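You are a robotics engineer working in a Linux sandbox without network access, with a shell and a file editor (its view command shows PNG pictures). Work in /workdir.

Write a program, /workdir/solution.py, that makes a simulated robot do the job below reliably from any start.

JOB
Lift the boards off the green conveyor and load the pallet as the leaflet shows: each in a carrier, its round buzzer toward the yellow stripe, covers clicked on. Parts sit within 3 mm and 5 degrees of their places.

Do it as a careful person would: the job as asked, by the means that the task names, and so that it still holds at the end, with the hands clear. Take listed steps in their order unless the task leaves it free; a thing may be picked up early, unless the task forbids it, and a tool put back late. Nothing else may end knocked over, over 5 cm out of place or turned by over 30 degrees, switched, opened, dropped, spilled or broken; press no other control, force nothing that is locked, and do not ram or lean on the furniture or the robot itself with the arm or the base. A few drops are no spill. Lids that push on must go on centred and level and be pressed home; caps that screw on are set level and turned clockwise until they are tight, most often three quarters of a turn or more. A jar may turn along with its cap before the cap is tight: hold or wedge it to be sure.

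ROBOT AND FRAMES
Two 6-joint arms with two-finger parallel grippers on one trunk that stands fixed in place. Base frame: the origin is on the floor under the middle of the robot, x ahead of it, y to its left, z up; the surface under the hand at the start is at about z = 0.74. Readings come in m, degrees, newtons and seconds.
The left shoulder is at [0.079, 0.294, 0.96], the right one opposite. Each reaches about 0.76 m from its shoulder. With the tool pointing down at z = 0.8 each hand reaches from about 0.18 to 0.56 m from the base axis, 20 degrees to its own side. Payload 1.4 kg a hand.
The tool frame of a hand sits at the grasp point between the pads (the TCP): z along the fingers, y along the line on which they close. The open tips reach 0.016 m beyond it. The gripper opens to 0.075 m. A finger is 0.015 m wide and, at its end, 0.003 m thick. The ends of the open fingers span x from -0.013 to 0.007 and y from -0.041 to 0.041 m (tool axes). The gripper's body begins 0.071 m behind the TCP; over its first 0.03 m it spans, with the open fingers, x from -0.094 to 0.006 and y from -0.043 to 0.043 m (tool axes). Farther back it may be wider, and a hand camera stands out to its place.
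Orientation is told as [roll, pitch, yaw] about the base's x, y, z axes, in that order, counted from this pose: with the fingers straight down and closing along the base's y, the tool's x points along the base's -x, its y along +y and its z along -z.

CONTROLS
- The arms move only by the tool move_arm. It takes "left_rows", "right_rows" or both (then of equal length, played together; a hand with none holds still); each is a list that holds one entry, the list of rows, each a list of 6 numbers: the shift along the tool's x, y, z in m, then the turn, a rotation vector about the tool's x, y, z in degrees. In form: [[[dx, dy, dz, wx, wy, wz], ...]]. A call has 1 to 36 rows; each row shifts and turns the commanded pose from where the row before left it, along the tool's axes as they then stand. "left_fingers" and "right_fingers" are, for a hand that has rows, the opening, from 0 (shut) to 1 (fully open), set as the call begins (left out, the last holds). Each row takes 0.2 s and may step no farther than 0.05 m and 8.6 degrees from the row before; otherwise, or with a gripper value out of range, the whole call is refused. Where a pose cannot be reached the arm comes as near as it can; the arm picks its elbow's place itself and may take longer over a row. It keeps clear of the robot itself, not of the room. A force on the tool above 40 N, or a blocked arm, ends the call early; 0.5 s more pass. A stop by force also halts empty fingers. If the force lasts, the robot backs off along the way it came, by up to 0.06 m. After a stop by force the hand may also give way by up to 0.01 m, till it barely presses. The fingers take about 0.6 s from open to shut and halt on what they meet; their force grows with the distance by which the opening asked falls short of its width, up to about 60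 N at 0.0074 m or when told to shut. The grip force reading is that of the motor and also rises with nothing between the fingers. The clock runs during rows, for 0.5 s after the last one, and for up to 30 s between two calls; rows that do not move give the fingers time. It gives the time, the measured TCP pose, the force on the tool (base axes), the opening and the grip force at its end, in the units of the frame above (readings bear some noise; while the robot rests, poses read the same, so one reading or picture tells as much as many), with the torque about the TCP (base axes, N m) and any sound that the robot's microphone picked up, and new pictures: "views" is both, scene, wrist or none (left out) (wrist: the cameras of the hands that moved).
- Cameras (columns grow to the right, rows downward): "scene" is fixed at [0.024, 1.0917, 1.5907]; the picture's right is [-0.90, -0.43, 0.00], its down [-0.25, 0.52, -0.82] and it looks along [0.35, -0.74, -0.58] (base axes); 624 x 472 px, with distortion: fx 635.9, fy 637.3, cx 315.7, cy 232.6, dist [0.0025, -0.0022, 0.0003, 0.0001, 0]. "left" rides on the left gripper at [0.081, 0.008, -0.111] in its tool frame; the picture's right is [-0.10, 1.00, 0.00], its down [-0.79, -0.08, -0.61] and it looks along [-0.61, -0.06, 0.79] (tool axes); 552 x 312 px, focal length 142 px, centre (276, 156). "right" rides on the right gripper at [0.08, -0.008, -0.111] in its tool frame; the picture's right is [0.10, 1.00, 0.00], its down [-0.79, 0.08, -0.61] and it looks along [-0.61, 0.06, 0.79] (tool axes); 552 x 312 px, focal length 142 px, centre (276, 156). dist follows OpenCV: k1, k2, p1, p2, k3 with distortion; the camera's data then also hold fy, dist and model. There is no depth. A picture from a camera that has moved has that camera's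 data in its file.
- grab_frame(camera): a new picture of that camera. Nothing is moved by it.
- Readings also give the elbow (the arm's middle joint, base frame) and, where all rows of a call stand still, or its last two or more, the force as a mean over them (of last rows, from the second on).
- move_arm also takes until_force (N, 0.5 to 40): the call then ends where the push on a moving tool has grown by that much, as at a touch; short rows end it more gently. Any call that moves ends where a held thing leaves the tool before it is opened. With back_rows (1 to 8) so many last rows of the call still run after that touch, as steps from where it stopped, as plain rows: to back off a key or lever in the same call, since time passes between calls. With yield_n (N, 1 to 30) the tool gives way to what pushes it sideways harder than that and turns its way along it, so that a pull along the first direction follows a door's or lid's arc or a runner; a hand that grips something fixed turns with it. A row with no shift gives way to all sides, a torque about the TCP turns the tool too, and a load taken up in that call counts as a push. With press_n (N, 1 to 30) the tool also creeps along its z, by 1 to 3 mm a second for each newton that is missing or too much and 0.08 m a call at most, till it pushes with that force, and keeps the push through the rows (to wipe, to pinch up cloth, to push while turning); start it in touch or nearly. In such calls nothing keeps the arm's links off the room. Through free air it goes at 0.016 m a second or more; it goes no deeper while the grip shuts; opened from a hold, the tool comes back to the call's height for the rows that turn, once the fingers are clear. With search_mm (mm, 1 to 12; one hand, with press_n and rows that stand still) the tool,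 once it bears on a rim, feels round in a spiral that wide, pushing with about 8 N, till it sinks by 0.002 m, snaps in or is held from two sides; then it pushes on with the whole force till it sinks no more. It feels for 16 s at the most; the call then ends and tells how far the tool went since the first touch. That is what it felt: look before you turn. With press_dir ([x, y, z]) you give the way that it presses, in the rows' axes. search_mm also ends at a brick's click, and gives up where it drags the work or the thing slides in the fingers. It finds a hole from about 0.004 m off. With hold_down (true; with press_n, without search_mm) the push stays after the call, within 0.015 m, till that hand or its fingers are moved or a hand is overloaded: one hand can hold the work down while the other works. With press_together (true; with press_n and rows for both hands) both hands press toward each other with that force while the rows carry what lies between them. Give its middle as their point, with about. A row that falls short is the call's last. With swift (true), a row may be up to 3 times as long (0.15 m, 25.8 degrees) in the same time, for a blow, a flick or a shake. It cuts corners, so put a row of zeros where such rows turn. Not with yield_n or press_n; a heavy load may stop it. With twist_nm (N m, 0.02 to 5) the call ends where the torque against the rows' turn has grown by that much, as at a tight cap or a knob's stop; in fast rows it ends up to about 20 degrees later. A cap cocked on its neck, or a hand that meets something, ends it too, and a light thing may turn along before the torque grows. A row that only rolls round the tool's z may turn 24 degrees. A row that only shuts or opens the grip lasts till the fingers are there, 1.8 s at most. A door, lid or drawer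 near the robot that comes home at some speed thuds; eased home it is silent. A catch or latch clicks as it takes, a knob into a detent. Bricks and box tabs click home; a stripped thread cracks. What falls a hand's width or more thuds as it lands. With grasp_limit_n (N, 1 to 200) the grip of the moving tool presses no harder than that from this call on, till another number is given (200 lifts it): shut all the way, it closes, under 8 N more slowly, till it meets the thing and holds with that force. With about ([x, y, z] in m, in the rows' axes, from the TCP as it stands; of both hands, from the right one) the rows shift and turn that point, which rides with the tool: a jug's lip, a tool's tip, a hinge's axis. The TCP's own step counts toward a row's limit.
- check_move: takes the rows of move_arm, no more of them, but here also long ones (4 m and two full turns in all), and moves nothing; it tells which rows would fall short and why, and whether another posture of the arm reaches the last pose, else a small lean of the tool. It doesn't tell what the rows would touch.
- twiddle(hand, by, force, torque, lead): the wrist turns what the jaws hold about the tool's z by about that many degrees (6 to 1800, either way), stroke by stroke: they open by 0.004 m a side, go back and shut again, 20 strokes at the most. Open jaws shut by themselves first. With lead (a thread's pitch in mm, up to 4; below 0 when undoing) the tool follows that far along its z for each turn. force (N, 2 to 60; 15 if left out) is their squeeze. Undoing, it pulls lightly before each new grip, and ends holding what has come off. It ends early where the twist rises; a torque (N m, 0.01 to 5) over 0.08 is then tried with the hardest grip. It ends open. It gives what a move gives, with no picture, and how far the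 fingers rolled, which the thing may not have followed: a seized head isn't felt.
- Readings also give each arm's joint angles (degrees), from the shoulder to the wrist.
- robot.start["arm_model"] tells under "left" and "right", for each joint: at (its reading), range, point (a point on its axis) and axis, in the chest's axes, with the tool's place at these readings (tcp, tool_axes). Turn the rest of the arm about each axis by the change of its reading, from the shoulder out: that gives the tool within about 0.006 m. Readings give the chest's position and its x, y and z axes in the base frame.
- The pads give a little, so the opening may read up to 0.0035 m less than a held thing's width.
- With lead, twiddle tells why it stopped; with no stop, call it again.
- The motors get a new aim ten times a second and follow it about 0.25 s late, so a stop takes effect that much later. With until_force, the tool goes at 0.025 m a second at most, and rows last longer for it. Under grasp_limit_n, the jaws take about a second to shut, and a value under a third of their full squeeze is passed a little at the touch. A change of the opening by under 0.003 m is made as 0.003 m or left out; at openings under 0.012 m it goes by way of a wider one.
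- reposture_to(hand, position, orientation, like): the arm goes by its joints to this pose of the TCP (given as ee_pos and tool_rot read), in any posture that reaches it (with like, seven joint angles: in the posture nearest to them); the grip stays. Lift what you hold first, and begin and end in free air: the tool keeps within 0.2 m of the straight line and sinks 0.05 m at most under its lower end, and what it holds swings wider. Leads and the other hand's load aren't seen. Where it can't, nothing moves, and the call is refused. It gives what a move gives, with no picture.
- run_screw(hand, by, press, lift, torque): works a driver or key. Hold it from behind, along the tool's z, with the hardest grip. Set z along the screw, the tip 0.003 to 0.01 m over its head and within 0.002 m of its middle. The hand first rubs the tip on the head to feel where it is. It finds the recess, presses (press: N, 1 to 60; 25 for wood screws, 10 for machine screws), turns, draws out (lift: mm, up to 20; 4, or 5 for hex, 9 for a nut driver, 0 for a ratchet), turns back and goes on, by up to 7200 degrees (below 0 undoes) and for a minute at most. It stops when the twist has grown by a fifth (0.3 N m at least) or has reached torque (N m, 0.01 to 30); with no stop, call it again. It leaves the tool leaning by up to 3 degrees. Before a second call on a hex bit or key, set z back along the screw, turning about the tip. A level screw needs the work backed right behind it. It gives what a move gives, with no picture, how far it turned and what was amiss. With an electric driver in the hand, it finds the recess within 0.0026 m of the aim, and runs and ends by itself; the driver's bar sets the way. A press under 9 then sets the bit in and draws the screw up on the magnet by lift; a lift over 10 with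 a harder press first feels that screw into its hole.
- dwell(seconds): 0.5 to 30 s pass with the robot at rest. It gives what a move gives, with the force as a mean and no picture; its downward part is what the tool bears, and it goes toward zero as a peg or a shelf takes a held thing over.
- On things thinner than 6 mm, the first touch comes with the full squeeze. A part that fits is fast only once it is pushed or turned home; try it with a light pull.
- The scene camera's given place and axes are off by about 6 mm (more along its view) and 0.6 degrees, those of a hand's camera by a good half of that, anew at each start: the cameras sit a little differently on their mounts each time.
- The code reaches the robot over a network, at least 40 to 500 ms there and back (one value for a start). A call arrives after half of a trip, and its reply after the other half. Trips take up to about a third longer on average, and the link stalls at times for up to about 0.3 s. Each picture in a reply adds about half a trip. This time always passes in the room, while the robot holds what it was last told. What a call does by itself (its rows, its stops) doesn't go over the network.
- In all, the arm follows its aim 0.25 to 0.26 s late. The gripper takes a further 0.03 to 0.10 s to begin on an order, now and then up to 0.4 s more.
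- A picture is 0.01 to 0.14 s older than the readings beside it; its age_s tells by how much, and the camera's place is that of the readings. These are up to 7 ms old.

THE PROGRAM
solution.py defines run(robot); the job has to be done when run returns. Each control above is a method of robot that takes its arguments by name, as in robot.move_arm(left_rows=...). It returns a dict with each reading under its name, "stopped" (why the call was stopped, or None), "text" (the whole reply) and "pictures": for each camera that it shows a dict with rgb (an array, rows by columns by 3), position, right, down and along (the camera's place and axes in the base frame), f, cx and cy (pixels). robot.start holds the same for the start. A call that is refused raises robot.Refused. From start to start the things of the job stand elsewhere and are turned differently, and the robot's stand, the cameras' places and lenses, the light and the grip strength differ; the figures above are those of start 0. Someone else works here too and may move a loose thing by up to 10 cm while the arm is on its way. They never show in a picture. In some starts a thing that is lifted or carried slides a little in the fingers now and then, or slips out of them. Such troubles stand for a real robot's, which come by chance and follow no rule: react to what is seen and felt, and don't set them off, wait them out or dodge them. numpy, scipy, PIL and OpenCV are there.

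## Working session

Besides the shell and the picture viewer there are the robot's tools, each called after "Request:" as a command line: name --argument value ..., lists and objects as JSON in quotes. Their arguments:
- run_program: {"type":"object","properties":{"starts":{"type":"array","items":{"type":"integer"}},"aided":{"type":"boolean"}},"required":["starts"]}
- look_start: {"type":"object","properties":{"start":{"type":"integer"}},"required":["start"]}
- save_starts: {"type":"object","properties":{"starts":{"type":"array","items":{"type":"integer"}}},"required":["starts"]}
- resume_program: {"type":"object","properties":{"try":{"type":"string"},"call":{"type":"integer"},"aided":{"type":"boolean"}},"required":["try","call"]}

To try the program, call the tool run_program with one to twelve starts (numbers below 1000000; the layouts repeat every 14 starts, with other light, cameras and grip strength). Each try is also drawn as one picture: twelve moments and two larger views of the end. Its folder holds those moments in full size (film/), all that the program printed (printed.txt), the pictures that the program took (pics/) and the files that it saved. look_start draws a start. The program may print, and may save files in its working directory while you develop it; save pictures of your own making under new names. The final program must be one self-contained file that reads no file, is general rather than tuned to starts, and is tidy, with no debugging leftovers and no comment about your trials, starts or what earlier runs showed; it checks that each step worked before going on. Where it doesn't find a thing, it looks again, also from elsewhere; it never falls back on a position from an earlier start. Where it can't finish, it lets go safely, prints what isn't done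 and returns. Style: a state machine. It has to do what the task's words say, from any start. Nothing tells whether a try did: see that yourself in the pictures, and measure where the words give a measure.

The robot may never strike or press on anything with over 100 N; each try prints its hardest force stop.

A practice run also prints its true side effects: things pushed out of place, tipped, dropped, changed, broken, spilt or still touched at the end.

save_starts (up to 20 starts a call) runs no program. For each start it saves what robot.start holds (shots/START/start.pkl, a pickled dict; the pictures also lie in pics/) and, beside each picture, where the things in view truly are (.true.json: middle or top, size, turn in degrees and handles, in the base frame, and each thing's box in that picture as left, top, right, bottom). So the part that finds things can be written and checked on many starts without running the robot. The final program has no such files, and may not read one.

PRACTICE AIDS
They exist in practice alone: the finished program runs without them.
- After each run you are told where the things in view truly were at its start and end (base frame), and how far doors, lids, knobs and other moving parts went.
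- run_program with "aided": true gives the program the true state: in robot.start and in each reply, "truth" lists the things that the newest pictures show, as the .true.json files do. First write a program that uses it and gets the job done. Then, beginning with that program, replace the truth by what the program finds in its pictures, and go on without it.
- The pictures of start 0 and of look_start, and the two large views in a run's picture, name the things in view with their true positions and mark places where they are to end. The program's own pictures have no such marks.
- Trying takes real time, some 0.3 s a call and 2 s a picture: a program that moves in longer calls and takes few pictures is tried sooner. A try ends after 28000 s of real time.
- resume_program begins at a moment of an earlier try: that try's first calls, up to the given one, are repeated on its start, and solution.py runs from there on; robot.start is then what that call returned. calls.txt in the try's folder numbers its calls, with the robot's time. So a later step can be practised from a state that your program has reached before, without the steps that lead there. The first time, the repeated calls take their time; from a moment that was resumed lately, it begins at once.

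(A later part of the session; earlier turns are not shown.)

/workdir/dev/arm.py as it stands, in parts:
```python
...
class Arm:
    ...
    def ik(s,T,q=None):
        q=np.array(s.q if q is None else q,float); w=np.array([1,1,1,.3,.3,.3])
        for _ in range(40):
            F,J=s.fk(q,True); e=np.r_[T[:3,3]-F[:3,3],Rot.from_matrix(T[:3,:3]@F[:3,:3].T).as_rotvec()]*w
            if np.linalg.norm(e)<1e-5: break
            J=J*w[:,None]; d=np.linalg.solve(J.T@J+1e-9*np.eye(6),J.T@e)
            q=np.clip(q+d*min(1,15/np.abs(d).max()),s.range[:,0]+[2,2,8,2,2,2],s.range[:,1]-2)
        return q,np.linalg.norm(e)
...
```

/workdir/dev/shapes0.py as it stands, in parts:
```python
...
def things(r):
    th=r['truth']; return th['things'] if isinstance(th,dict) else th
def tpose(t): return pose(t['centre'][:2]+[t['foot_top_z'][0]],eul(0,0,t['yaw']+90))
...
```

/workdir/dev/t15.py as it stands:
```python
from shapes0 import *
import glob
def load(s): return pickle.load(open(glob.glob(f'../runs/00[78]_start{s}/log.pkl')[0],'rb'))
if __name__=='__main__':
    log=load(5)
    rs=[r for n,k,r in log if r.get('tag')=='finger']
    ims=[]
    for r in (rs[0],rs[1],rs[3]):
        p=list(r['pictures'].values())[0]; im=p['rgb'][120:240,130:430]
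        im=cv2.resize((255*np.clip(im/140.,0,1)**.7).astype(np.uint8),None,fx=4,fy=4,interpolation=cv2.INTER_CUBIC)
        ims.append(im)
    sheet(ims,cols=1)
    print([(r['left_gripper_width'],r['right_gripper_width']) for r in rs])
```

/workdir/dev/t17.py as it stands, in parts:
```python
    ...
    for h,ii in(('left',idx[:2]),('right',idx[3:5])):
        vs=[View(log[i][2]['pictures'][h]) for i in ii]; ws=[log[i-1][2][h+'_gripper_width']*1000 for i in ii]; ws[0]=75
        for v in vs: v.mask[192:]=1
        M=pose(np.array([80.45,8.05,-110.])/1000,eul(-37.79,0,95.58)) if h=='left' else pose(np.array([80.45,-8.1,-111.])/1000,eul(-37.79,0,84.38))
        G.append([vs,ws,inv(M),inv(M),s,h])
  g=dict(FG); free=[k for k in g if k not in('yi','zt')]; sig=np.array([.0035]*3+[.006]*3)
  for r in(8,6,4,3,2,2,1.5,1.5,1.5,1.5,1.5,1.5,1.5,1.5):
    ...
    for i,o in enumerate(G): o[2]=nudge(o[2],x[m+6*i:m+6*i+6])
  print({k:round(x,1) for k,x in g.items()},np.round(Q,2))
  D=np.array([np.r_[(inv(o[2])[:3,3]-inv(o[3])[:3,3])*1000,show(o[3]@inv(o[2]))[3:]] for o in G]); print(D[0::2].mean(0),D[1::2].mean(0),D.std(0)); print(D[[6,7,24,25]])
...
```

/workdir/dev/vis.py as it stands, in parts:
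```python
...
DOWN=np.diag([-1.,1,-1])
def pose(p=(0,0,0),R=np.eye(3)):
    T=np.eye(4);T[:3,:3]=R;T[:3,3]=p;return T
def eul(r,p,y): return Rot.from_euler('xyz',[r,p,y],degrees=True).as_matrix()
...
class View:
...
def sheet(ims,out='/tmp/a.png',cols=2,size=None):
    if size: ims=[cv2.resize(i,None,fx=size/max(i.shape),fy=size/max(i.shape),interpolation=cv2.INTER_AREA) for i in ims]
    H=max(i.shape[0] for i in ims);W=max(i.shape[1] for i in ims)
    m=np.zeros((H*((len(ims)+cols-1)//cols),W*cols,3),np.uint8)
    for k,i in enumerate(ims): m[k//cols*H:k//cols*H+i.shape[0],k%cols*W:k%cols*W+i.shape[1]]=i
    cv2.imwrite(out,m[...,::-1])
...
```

View /tmp/a.png

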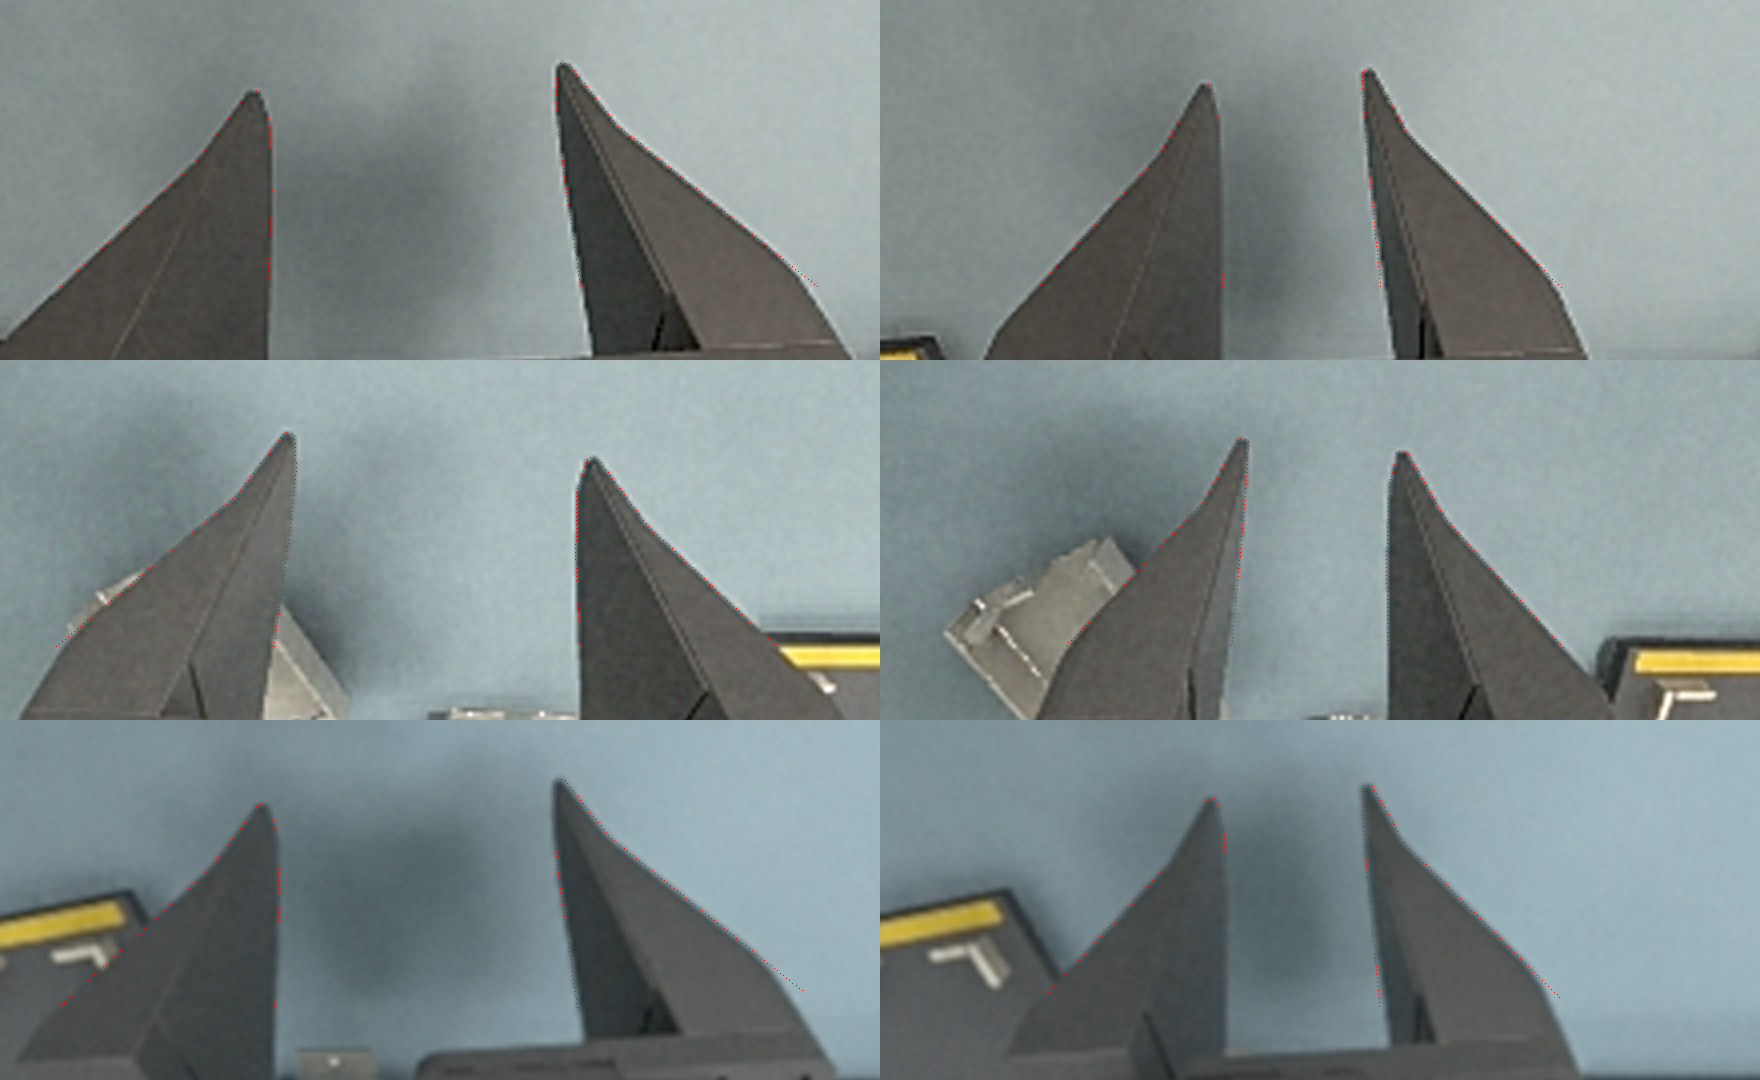

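```bash
cd /workdir/dev; sed -i "s/free=\[k for k in g if k not in('yi','zt')\]/free=list(g)/; s/^FG=.*/FG=dict(x0=6.5,x1=-4.,t0=2.6,xs=-16.,zs=2.,xf=-42.,zf=-40.,xk=6.4,yk=7.5,zk=-11.,xb=6.5,yb=23.,zb=-50.,yi=0.,zt=15.)/; s/v.mask\[192:\]=1/v.mask[186:]=1/; s/round(x,1)/float(round(x,2))/; s/,np.round(Q,2))/,np.mean(Q))/" t17.py; python3 t17.py
cat > t18.py <<'E'
from t15 import *
def topdown(v,T,z,x0,x1,y0,y1,res=.002):
    X,Y=np.meshgrid(np.arange(x0,x1,res),np.arange(y0,y1,res),indexing='ij')
    uv=v.px(ap(inv(T),np.stack([X,Y,0*X+z],-1))); return v.at(v.rgb,uv),uv
ims=[]
for s in (0,2,4,6,7,9,10,13):
    log=load(s); r=[r for n,k,r in log if r.get('tag')=='carrier'][0]; v=View(r['pictures']['right'])
    im,uv=topdown(v,v.T,.753,.28,.72,-.62,.0,.003)
    L=np.log(im.clip(5,255)); w=L[...,0]-L[...,2]; w-=np.median(w); print(s,np.median(im,(0,1)),np.percentile(w,[1,10,90,95,97]))
    ims+=[im.clip(0,255).astype(np.uint8),np.repeat((128+w*300).clip(0,255).astype(np.uint8)[...,None],3,2)]
sheet([cv2.resize(i,None,fx=2,fy=2) for i in ims],cols=4)
E
python3 t18.py
```

```text
{'x0': 6.1, 'x1': -5.14, 't0': 2.84, 'xs': -18.2, 'zs': 1.38, 'xf': -42.03, 'zf': -39.98, 'xk': 6.65, 'yk': 7.52, 'zk': -12.04, 'xb': 6.71, 'yb': 23.21, 'zb': -49.9, 'yi': 0.39, 'zt': 15.8} 0.1277135907398826
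[-0.24  0.3   0.1  -0.07 -0.17 -0.02] [ 0.35  0.89 -0.06  0.07 -0.13 -0.07] [2.52 2.58 3.09 0.15 0.12 0.19]
[[ 1.95  0.58  2.86  0.18 -0.15  0.14]
 [ 2.38 -3.95  1.86  0.09 -0.21  0.14]
 [-3.01 -4.37  7.08 -0.22 -0.35 -0.47]
 [-3.4   0.77  1.66 -0.01 -0.22 -0.37]]
0 [103.11 118.2  116.4 ] [-0.16 -0.03  0.32  0.34  0.39]
2 [ 96.35 108.26 104.14] [-0.15 -0.04  0.31  0.34  0.38]
4 [105.43 120.93 123.83] [-0.14 -0.03  0.31  0.33  0.36]
6 [132.07 148.94 143.72] [-0.17 -0.03  0.3   0.32  0.36]
7 [ 93.21 107.96 113.64] [-0.16 -0.03  0.32  0.34  0.37]
9 [105.63 121.93 122.98] [-0.14 -0.02  0.32  0.34  0.39]
10 [ 87.81 102.95 107.36] [-0.14 -0.02  0.33  0.35  0.37]
13 [ 98.79 115.92 120.34] [-0.16 -0.03  0.29  0.35  0.37]
```

View /tmp/a.png

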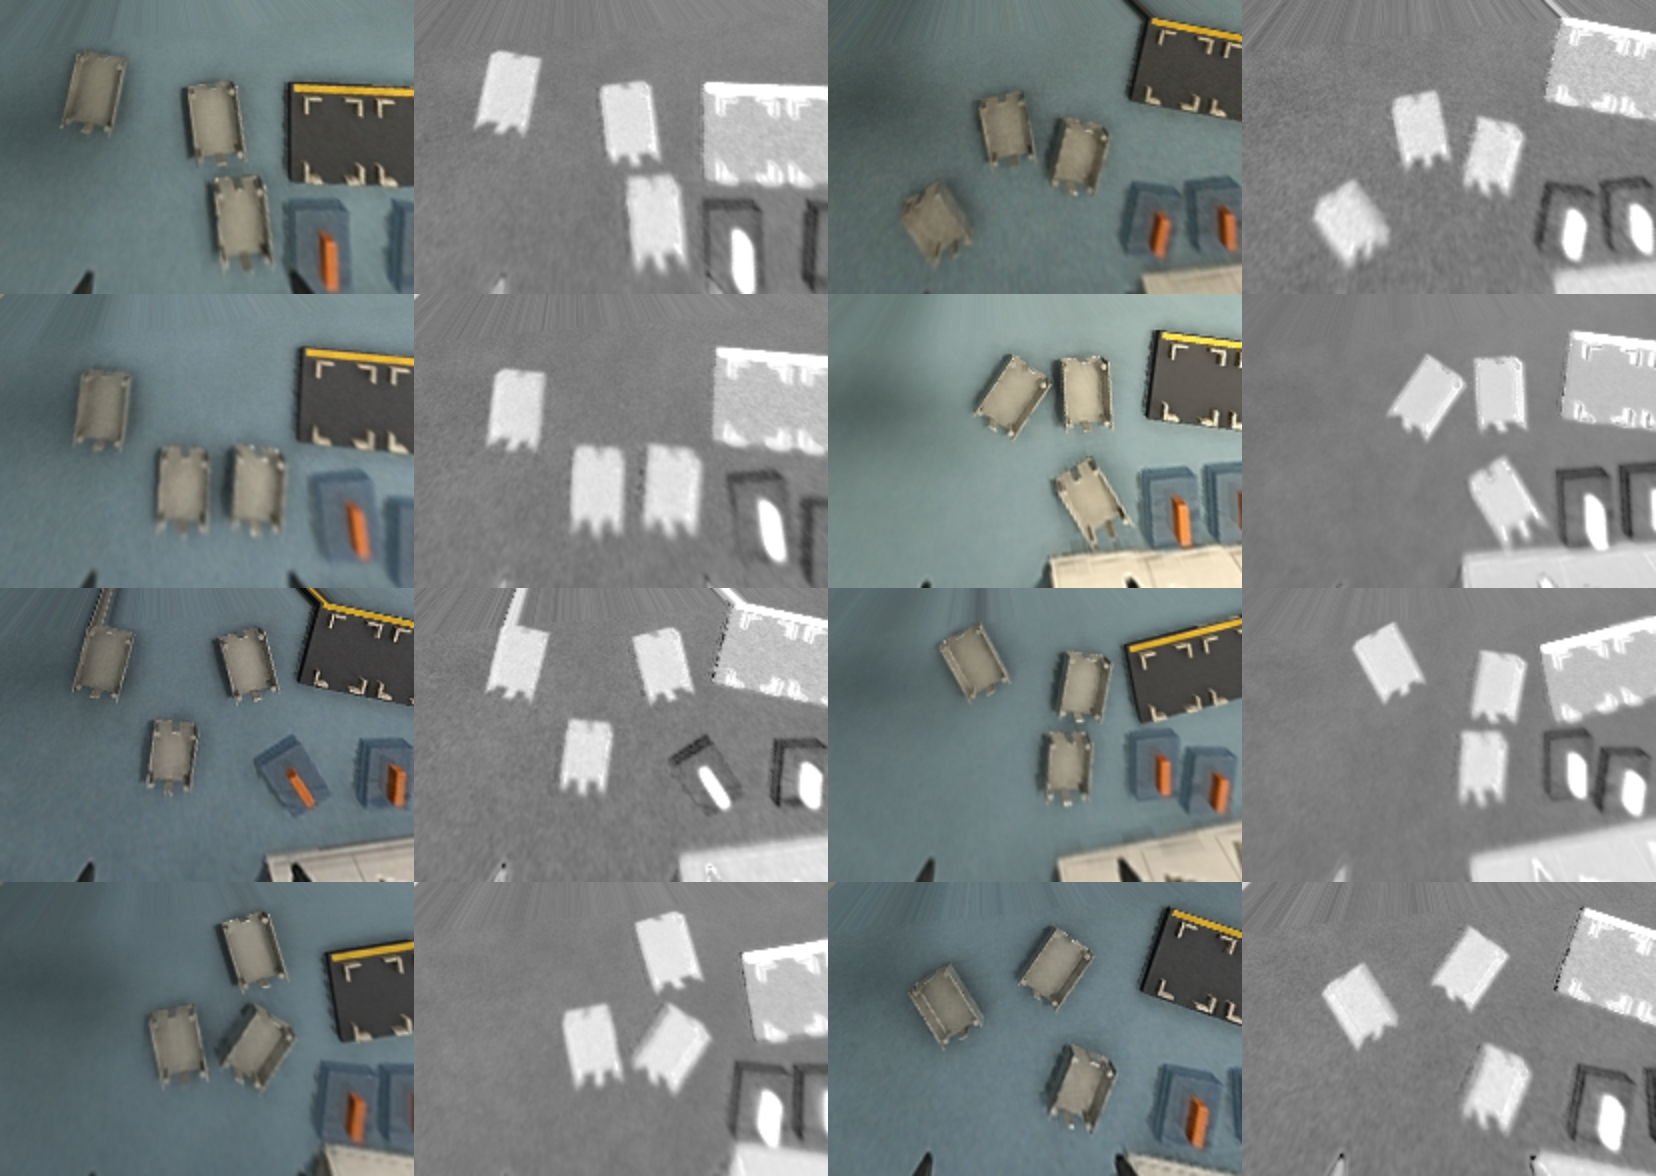

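```bash
cd /workdir/dev; cat > t19.py <<'E'
from t15 import *
def topdown(v,T,z,x0,x1,y0,y1,res=.002):
    X,Y=np.meshgrid(np.arange(x0,x1,res),np.arange(y0,y1,res),indexing='ij')
    uv=v.px(ap(inv(T),np.stack([X,Y,0*X+z],-1))); return v.at(v.rgb,uv),uv
ims=[]
for s in (1,5):
    log=load(s); r=[r for n,k,r in log if r.get('tag')=='board'][0]; im=r['pictures']['left']['rgb'][0:160,130:440]
    ims.append(cv2.resize(im,None,fx=3,fy=3,interpolation=cv2.INTER_CUBIC))
log=pickle.load(open('../runs/005_start5/log.pkl','rb'))
for i in (25,27):
    ims.append(cv2.resize(log[i]['pictures']['left']['rgb'][50:210,130:440],None,fx=3,fy=3,interpolation=cv2.INTER_CUBIC))
sheet(ims,cols=2)
E
python3 t19.py
```

```text
(no output)
```

View /tmp/a.png

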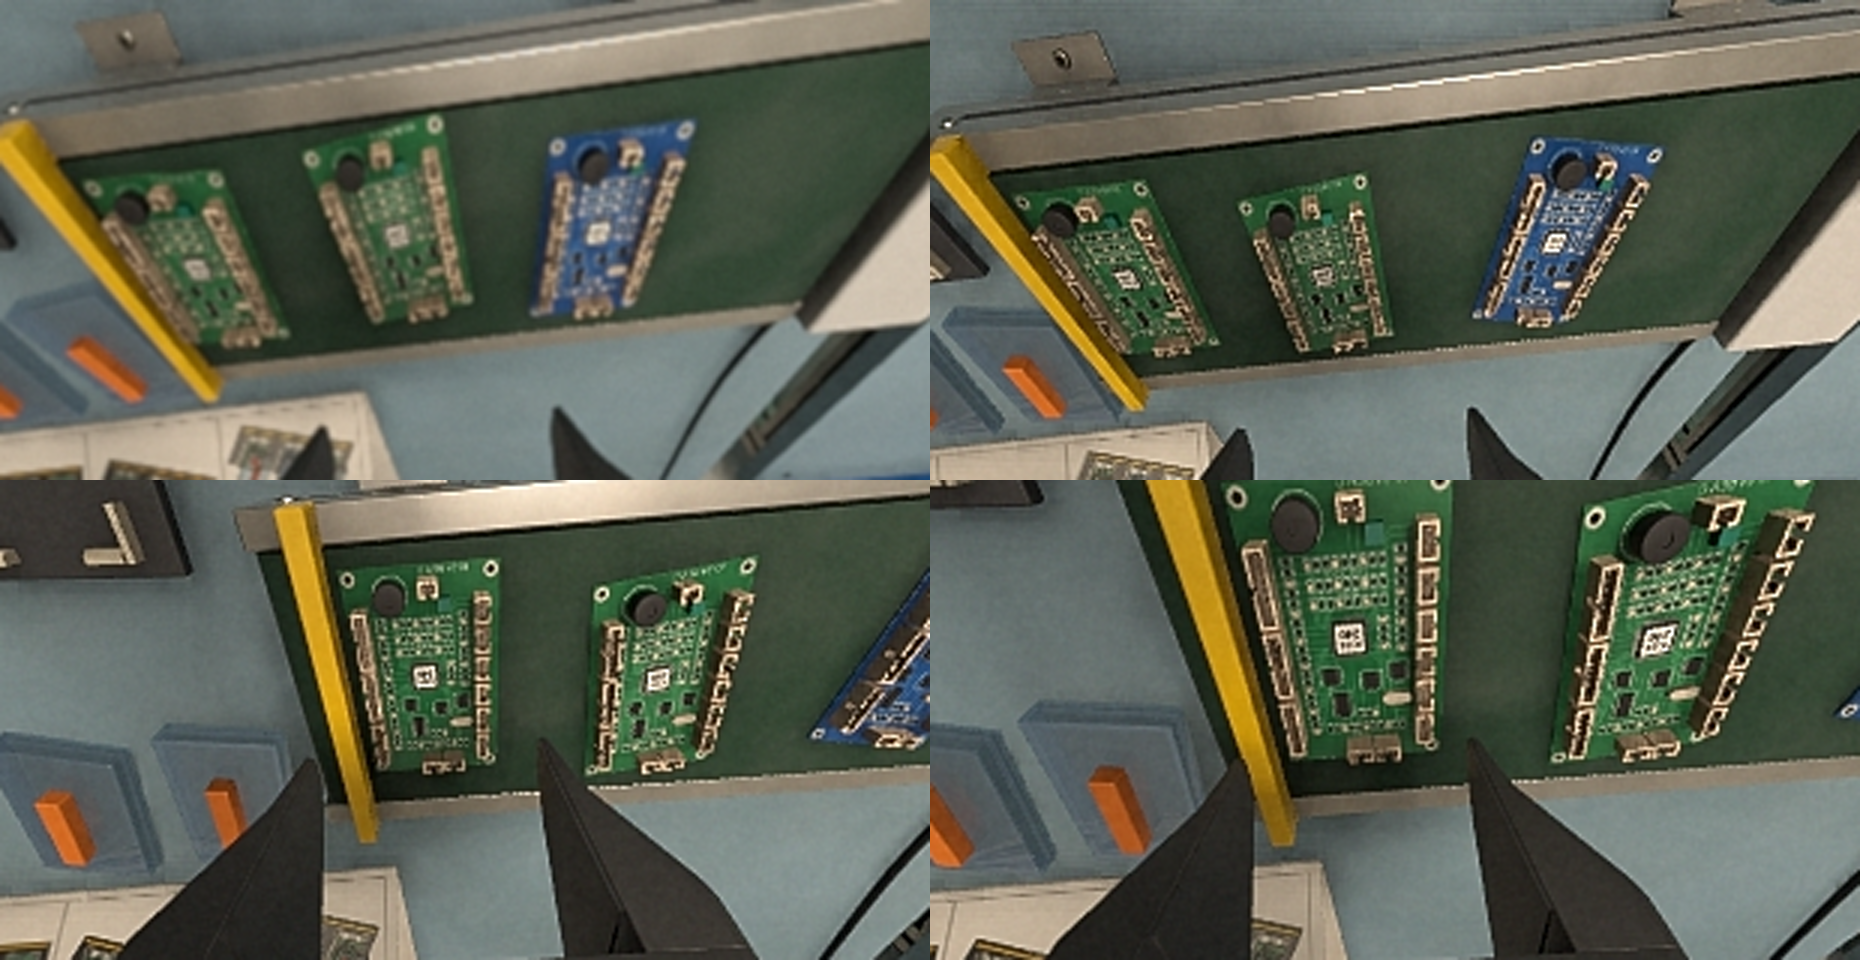

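```bash
cd /workdir/dev; cat > t20.py <<'E'
from t15 import *
from arm import *
class R: pass
def grip(t,x,z):  # lowest tip corner at (x,0,z) of the part
    Rm=eul(0,-t,0)@DOWN
    return pose(np.array([x,0,z])/1000-Rm@np.array([.0005,0,.0158]),Rm)
def need(a,T,x,z,up=(0,50),e=25):
    for t in range(0,60,2):
        ok=True
        for u in up:
            q,err=a.ik(pose((-u*.0002,0,u/1000))@T@grip(t,x,z),a.at)
            ok&=err<1e-4 and q[2]>e
        if ok: return t
    return 99
for s in range(14):
    log=load(s); r=R(); r.start=log[0][2]; A={h:Arm(r,h) for h in('left','right')}
    th=things(pickle.load(open(f'../shots/{s}/start.pkl','rb'))) if 0 else None
    th={}
    for n,k,x in log:
        for t in (things(x) if x.get('truth') else []): th[(t['name'],round(t['centre'][0],2),round(t['centre'][1],2))]=t
    obj=lambda w:sorted([tpose(t) for t in th.values() if w in t['name']],key=lambda T:T[1,3])
    P=obj('pallet')[0]; slot=lambda k,z:P@pose((.00445,k*.10455,z))
    print(s,'car',[need(A['right'],T,-15,8) for T in obj('carrier')],'->',[need(A['right'],slot(k,.012),-15,8) for k in(-1,0,1)],
      'brd',[need(A['left'],T,-10,0) for T in obj('controller')],'->',[need(A['left'],slot(k,.034),-10,0,(0,30)) for k in(-1,0,1)],
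      'cov L/R',[(need(A['left'],T,-15,25),need(A['right'],T,-15,25)) for T in obj('cover')])
E
python3 t20.py
```

```text
0 car [0, 0, 2] -> [0, 0, 14] brd [0, 0, 0] -> [26, 2, 0] cov L/R [(99, 14), (28, 32), (16, 99)]
1 car [0, 2, 0] -> [0, 0, 14] brd [0, 0, 2] -> [8, 0, 0] cov L/R [(46, 18), (28, 36), (16, 52)]
2 car [26, 0, 0] -> [0, 0, 26] brd [0, 0, 4] -> [6, 0, 0] cov L/R [(58, 28), (44, 36), (20, 99)]
3 car [0, 0, 0] -> [0, 0, 8] brd [0, 0, 6] -> [14, 0, 0] cov L/R [(42, 14), (42, 32), (14, 99)]
4 car [0, 0, 0] -> [0, 0, 8] brd [0, 0, 2] -> [16, 0, 0] cov L/R [(50, 10), (32, 28), (18, 40)]
5 car [0, 0, 0] -> [0, 0, 16] brd [0, 0, 2] -> [28, 4, 0] cov L/R [(99, 18), (28, 42), (18, 99)]
6 car [0, 0, 8] -> [0, 0, 34] brd [0, 0, 0] -> [6, 0, 0] cov L/R [(54, 20), (32, 30), (20, 42)]
7 car [0, 2, 0] -> [0, 0, 28] brd [0, 0, 0] -> [6, 0, 0] cov L/R [(99, 16), (34, 32), (28, 44)]
8 car [0, 0, 0] -> [0, 0, 36] brd [0, 0, 0] -> [6, 0, 0] cov L/R [(58, 18), (34, 30), (20, 50)]
9 car [0, 8, 0] -> [0, 0, 14] brd [0, 0, 0] -> [18, 0, 0] cov L/R [(50, 18), (38, 40), (16, 99)]
10 car [0, 0, 0] -> [0, 0, 18] brd [0, 0, 4] -> [10, 0, 0] cov L/R [(48, 20), (32, 30), (16, 50)]
11 car [0, 4, 0] -> [0, 0, 28] brd [0, 0, 2] -> [6, 0, 0] cov L/R [(48, 16), (38, 30), (16, 58)]
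12 car [8, 0, 12] -> [0, 0, 14] brd [0, 0, 0] -> [18, 0, 0] cov L/R [(54, 16), (36, 30), (16, 58)]
13 car [0, 0, 6] -> [0, 0, 30] brd [0, 0, 6] -> [2, 0, 0] cov L/R [(42, 22), (26, 34), (16, 99)]
```

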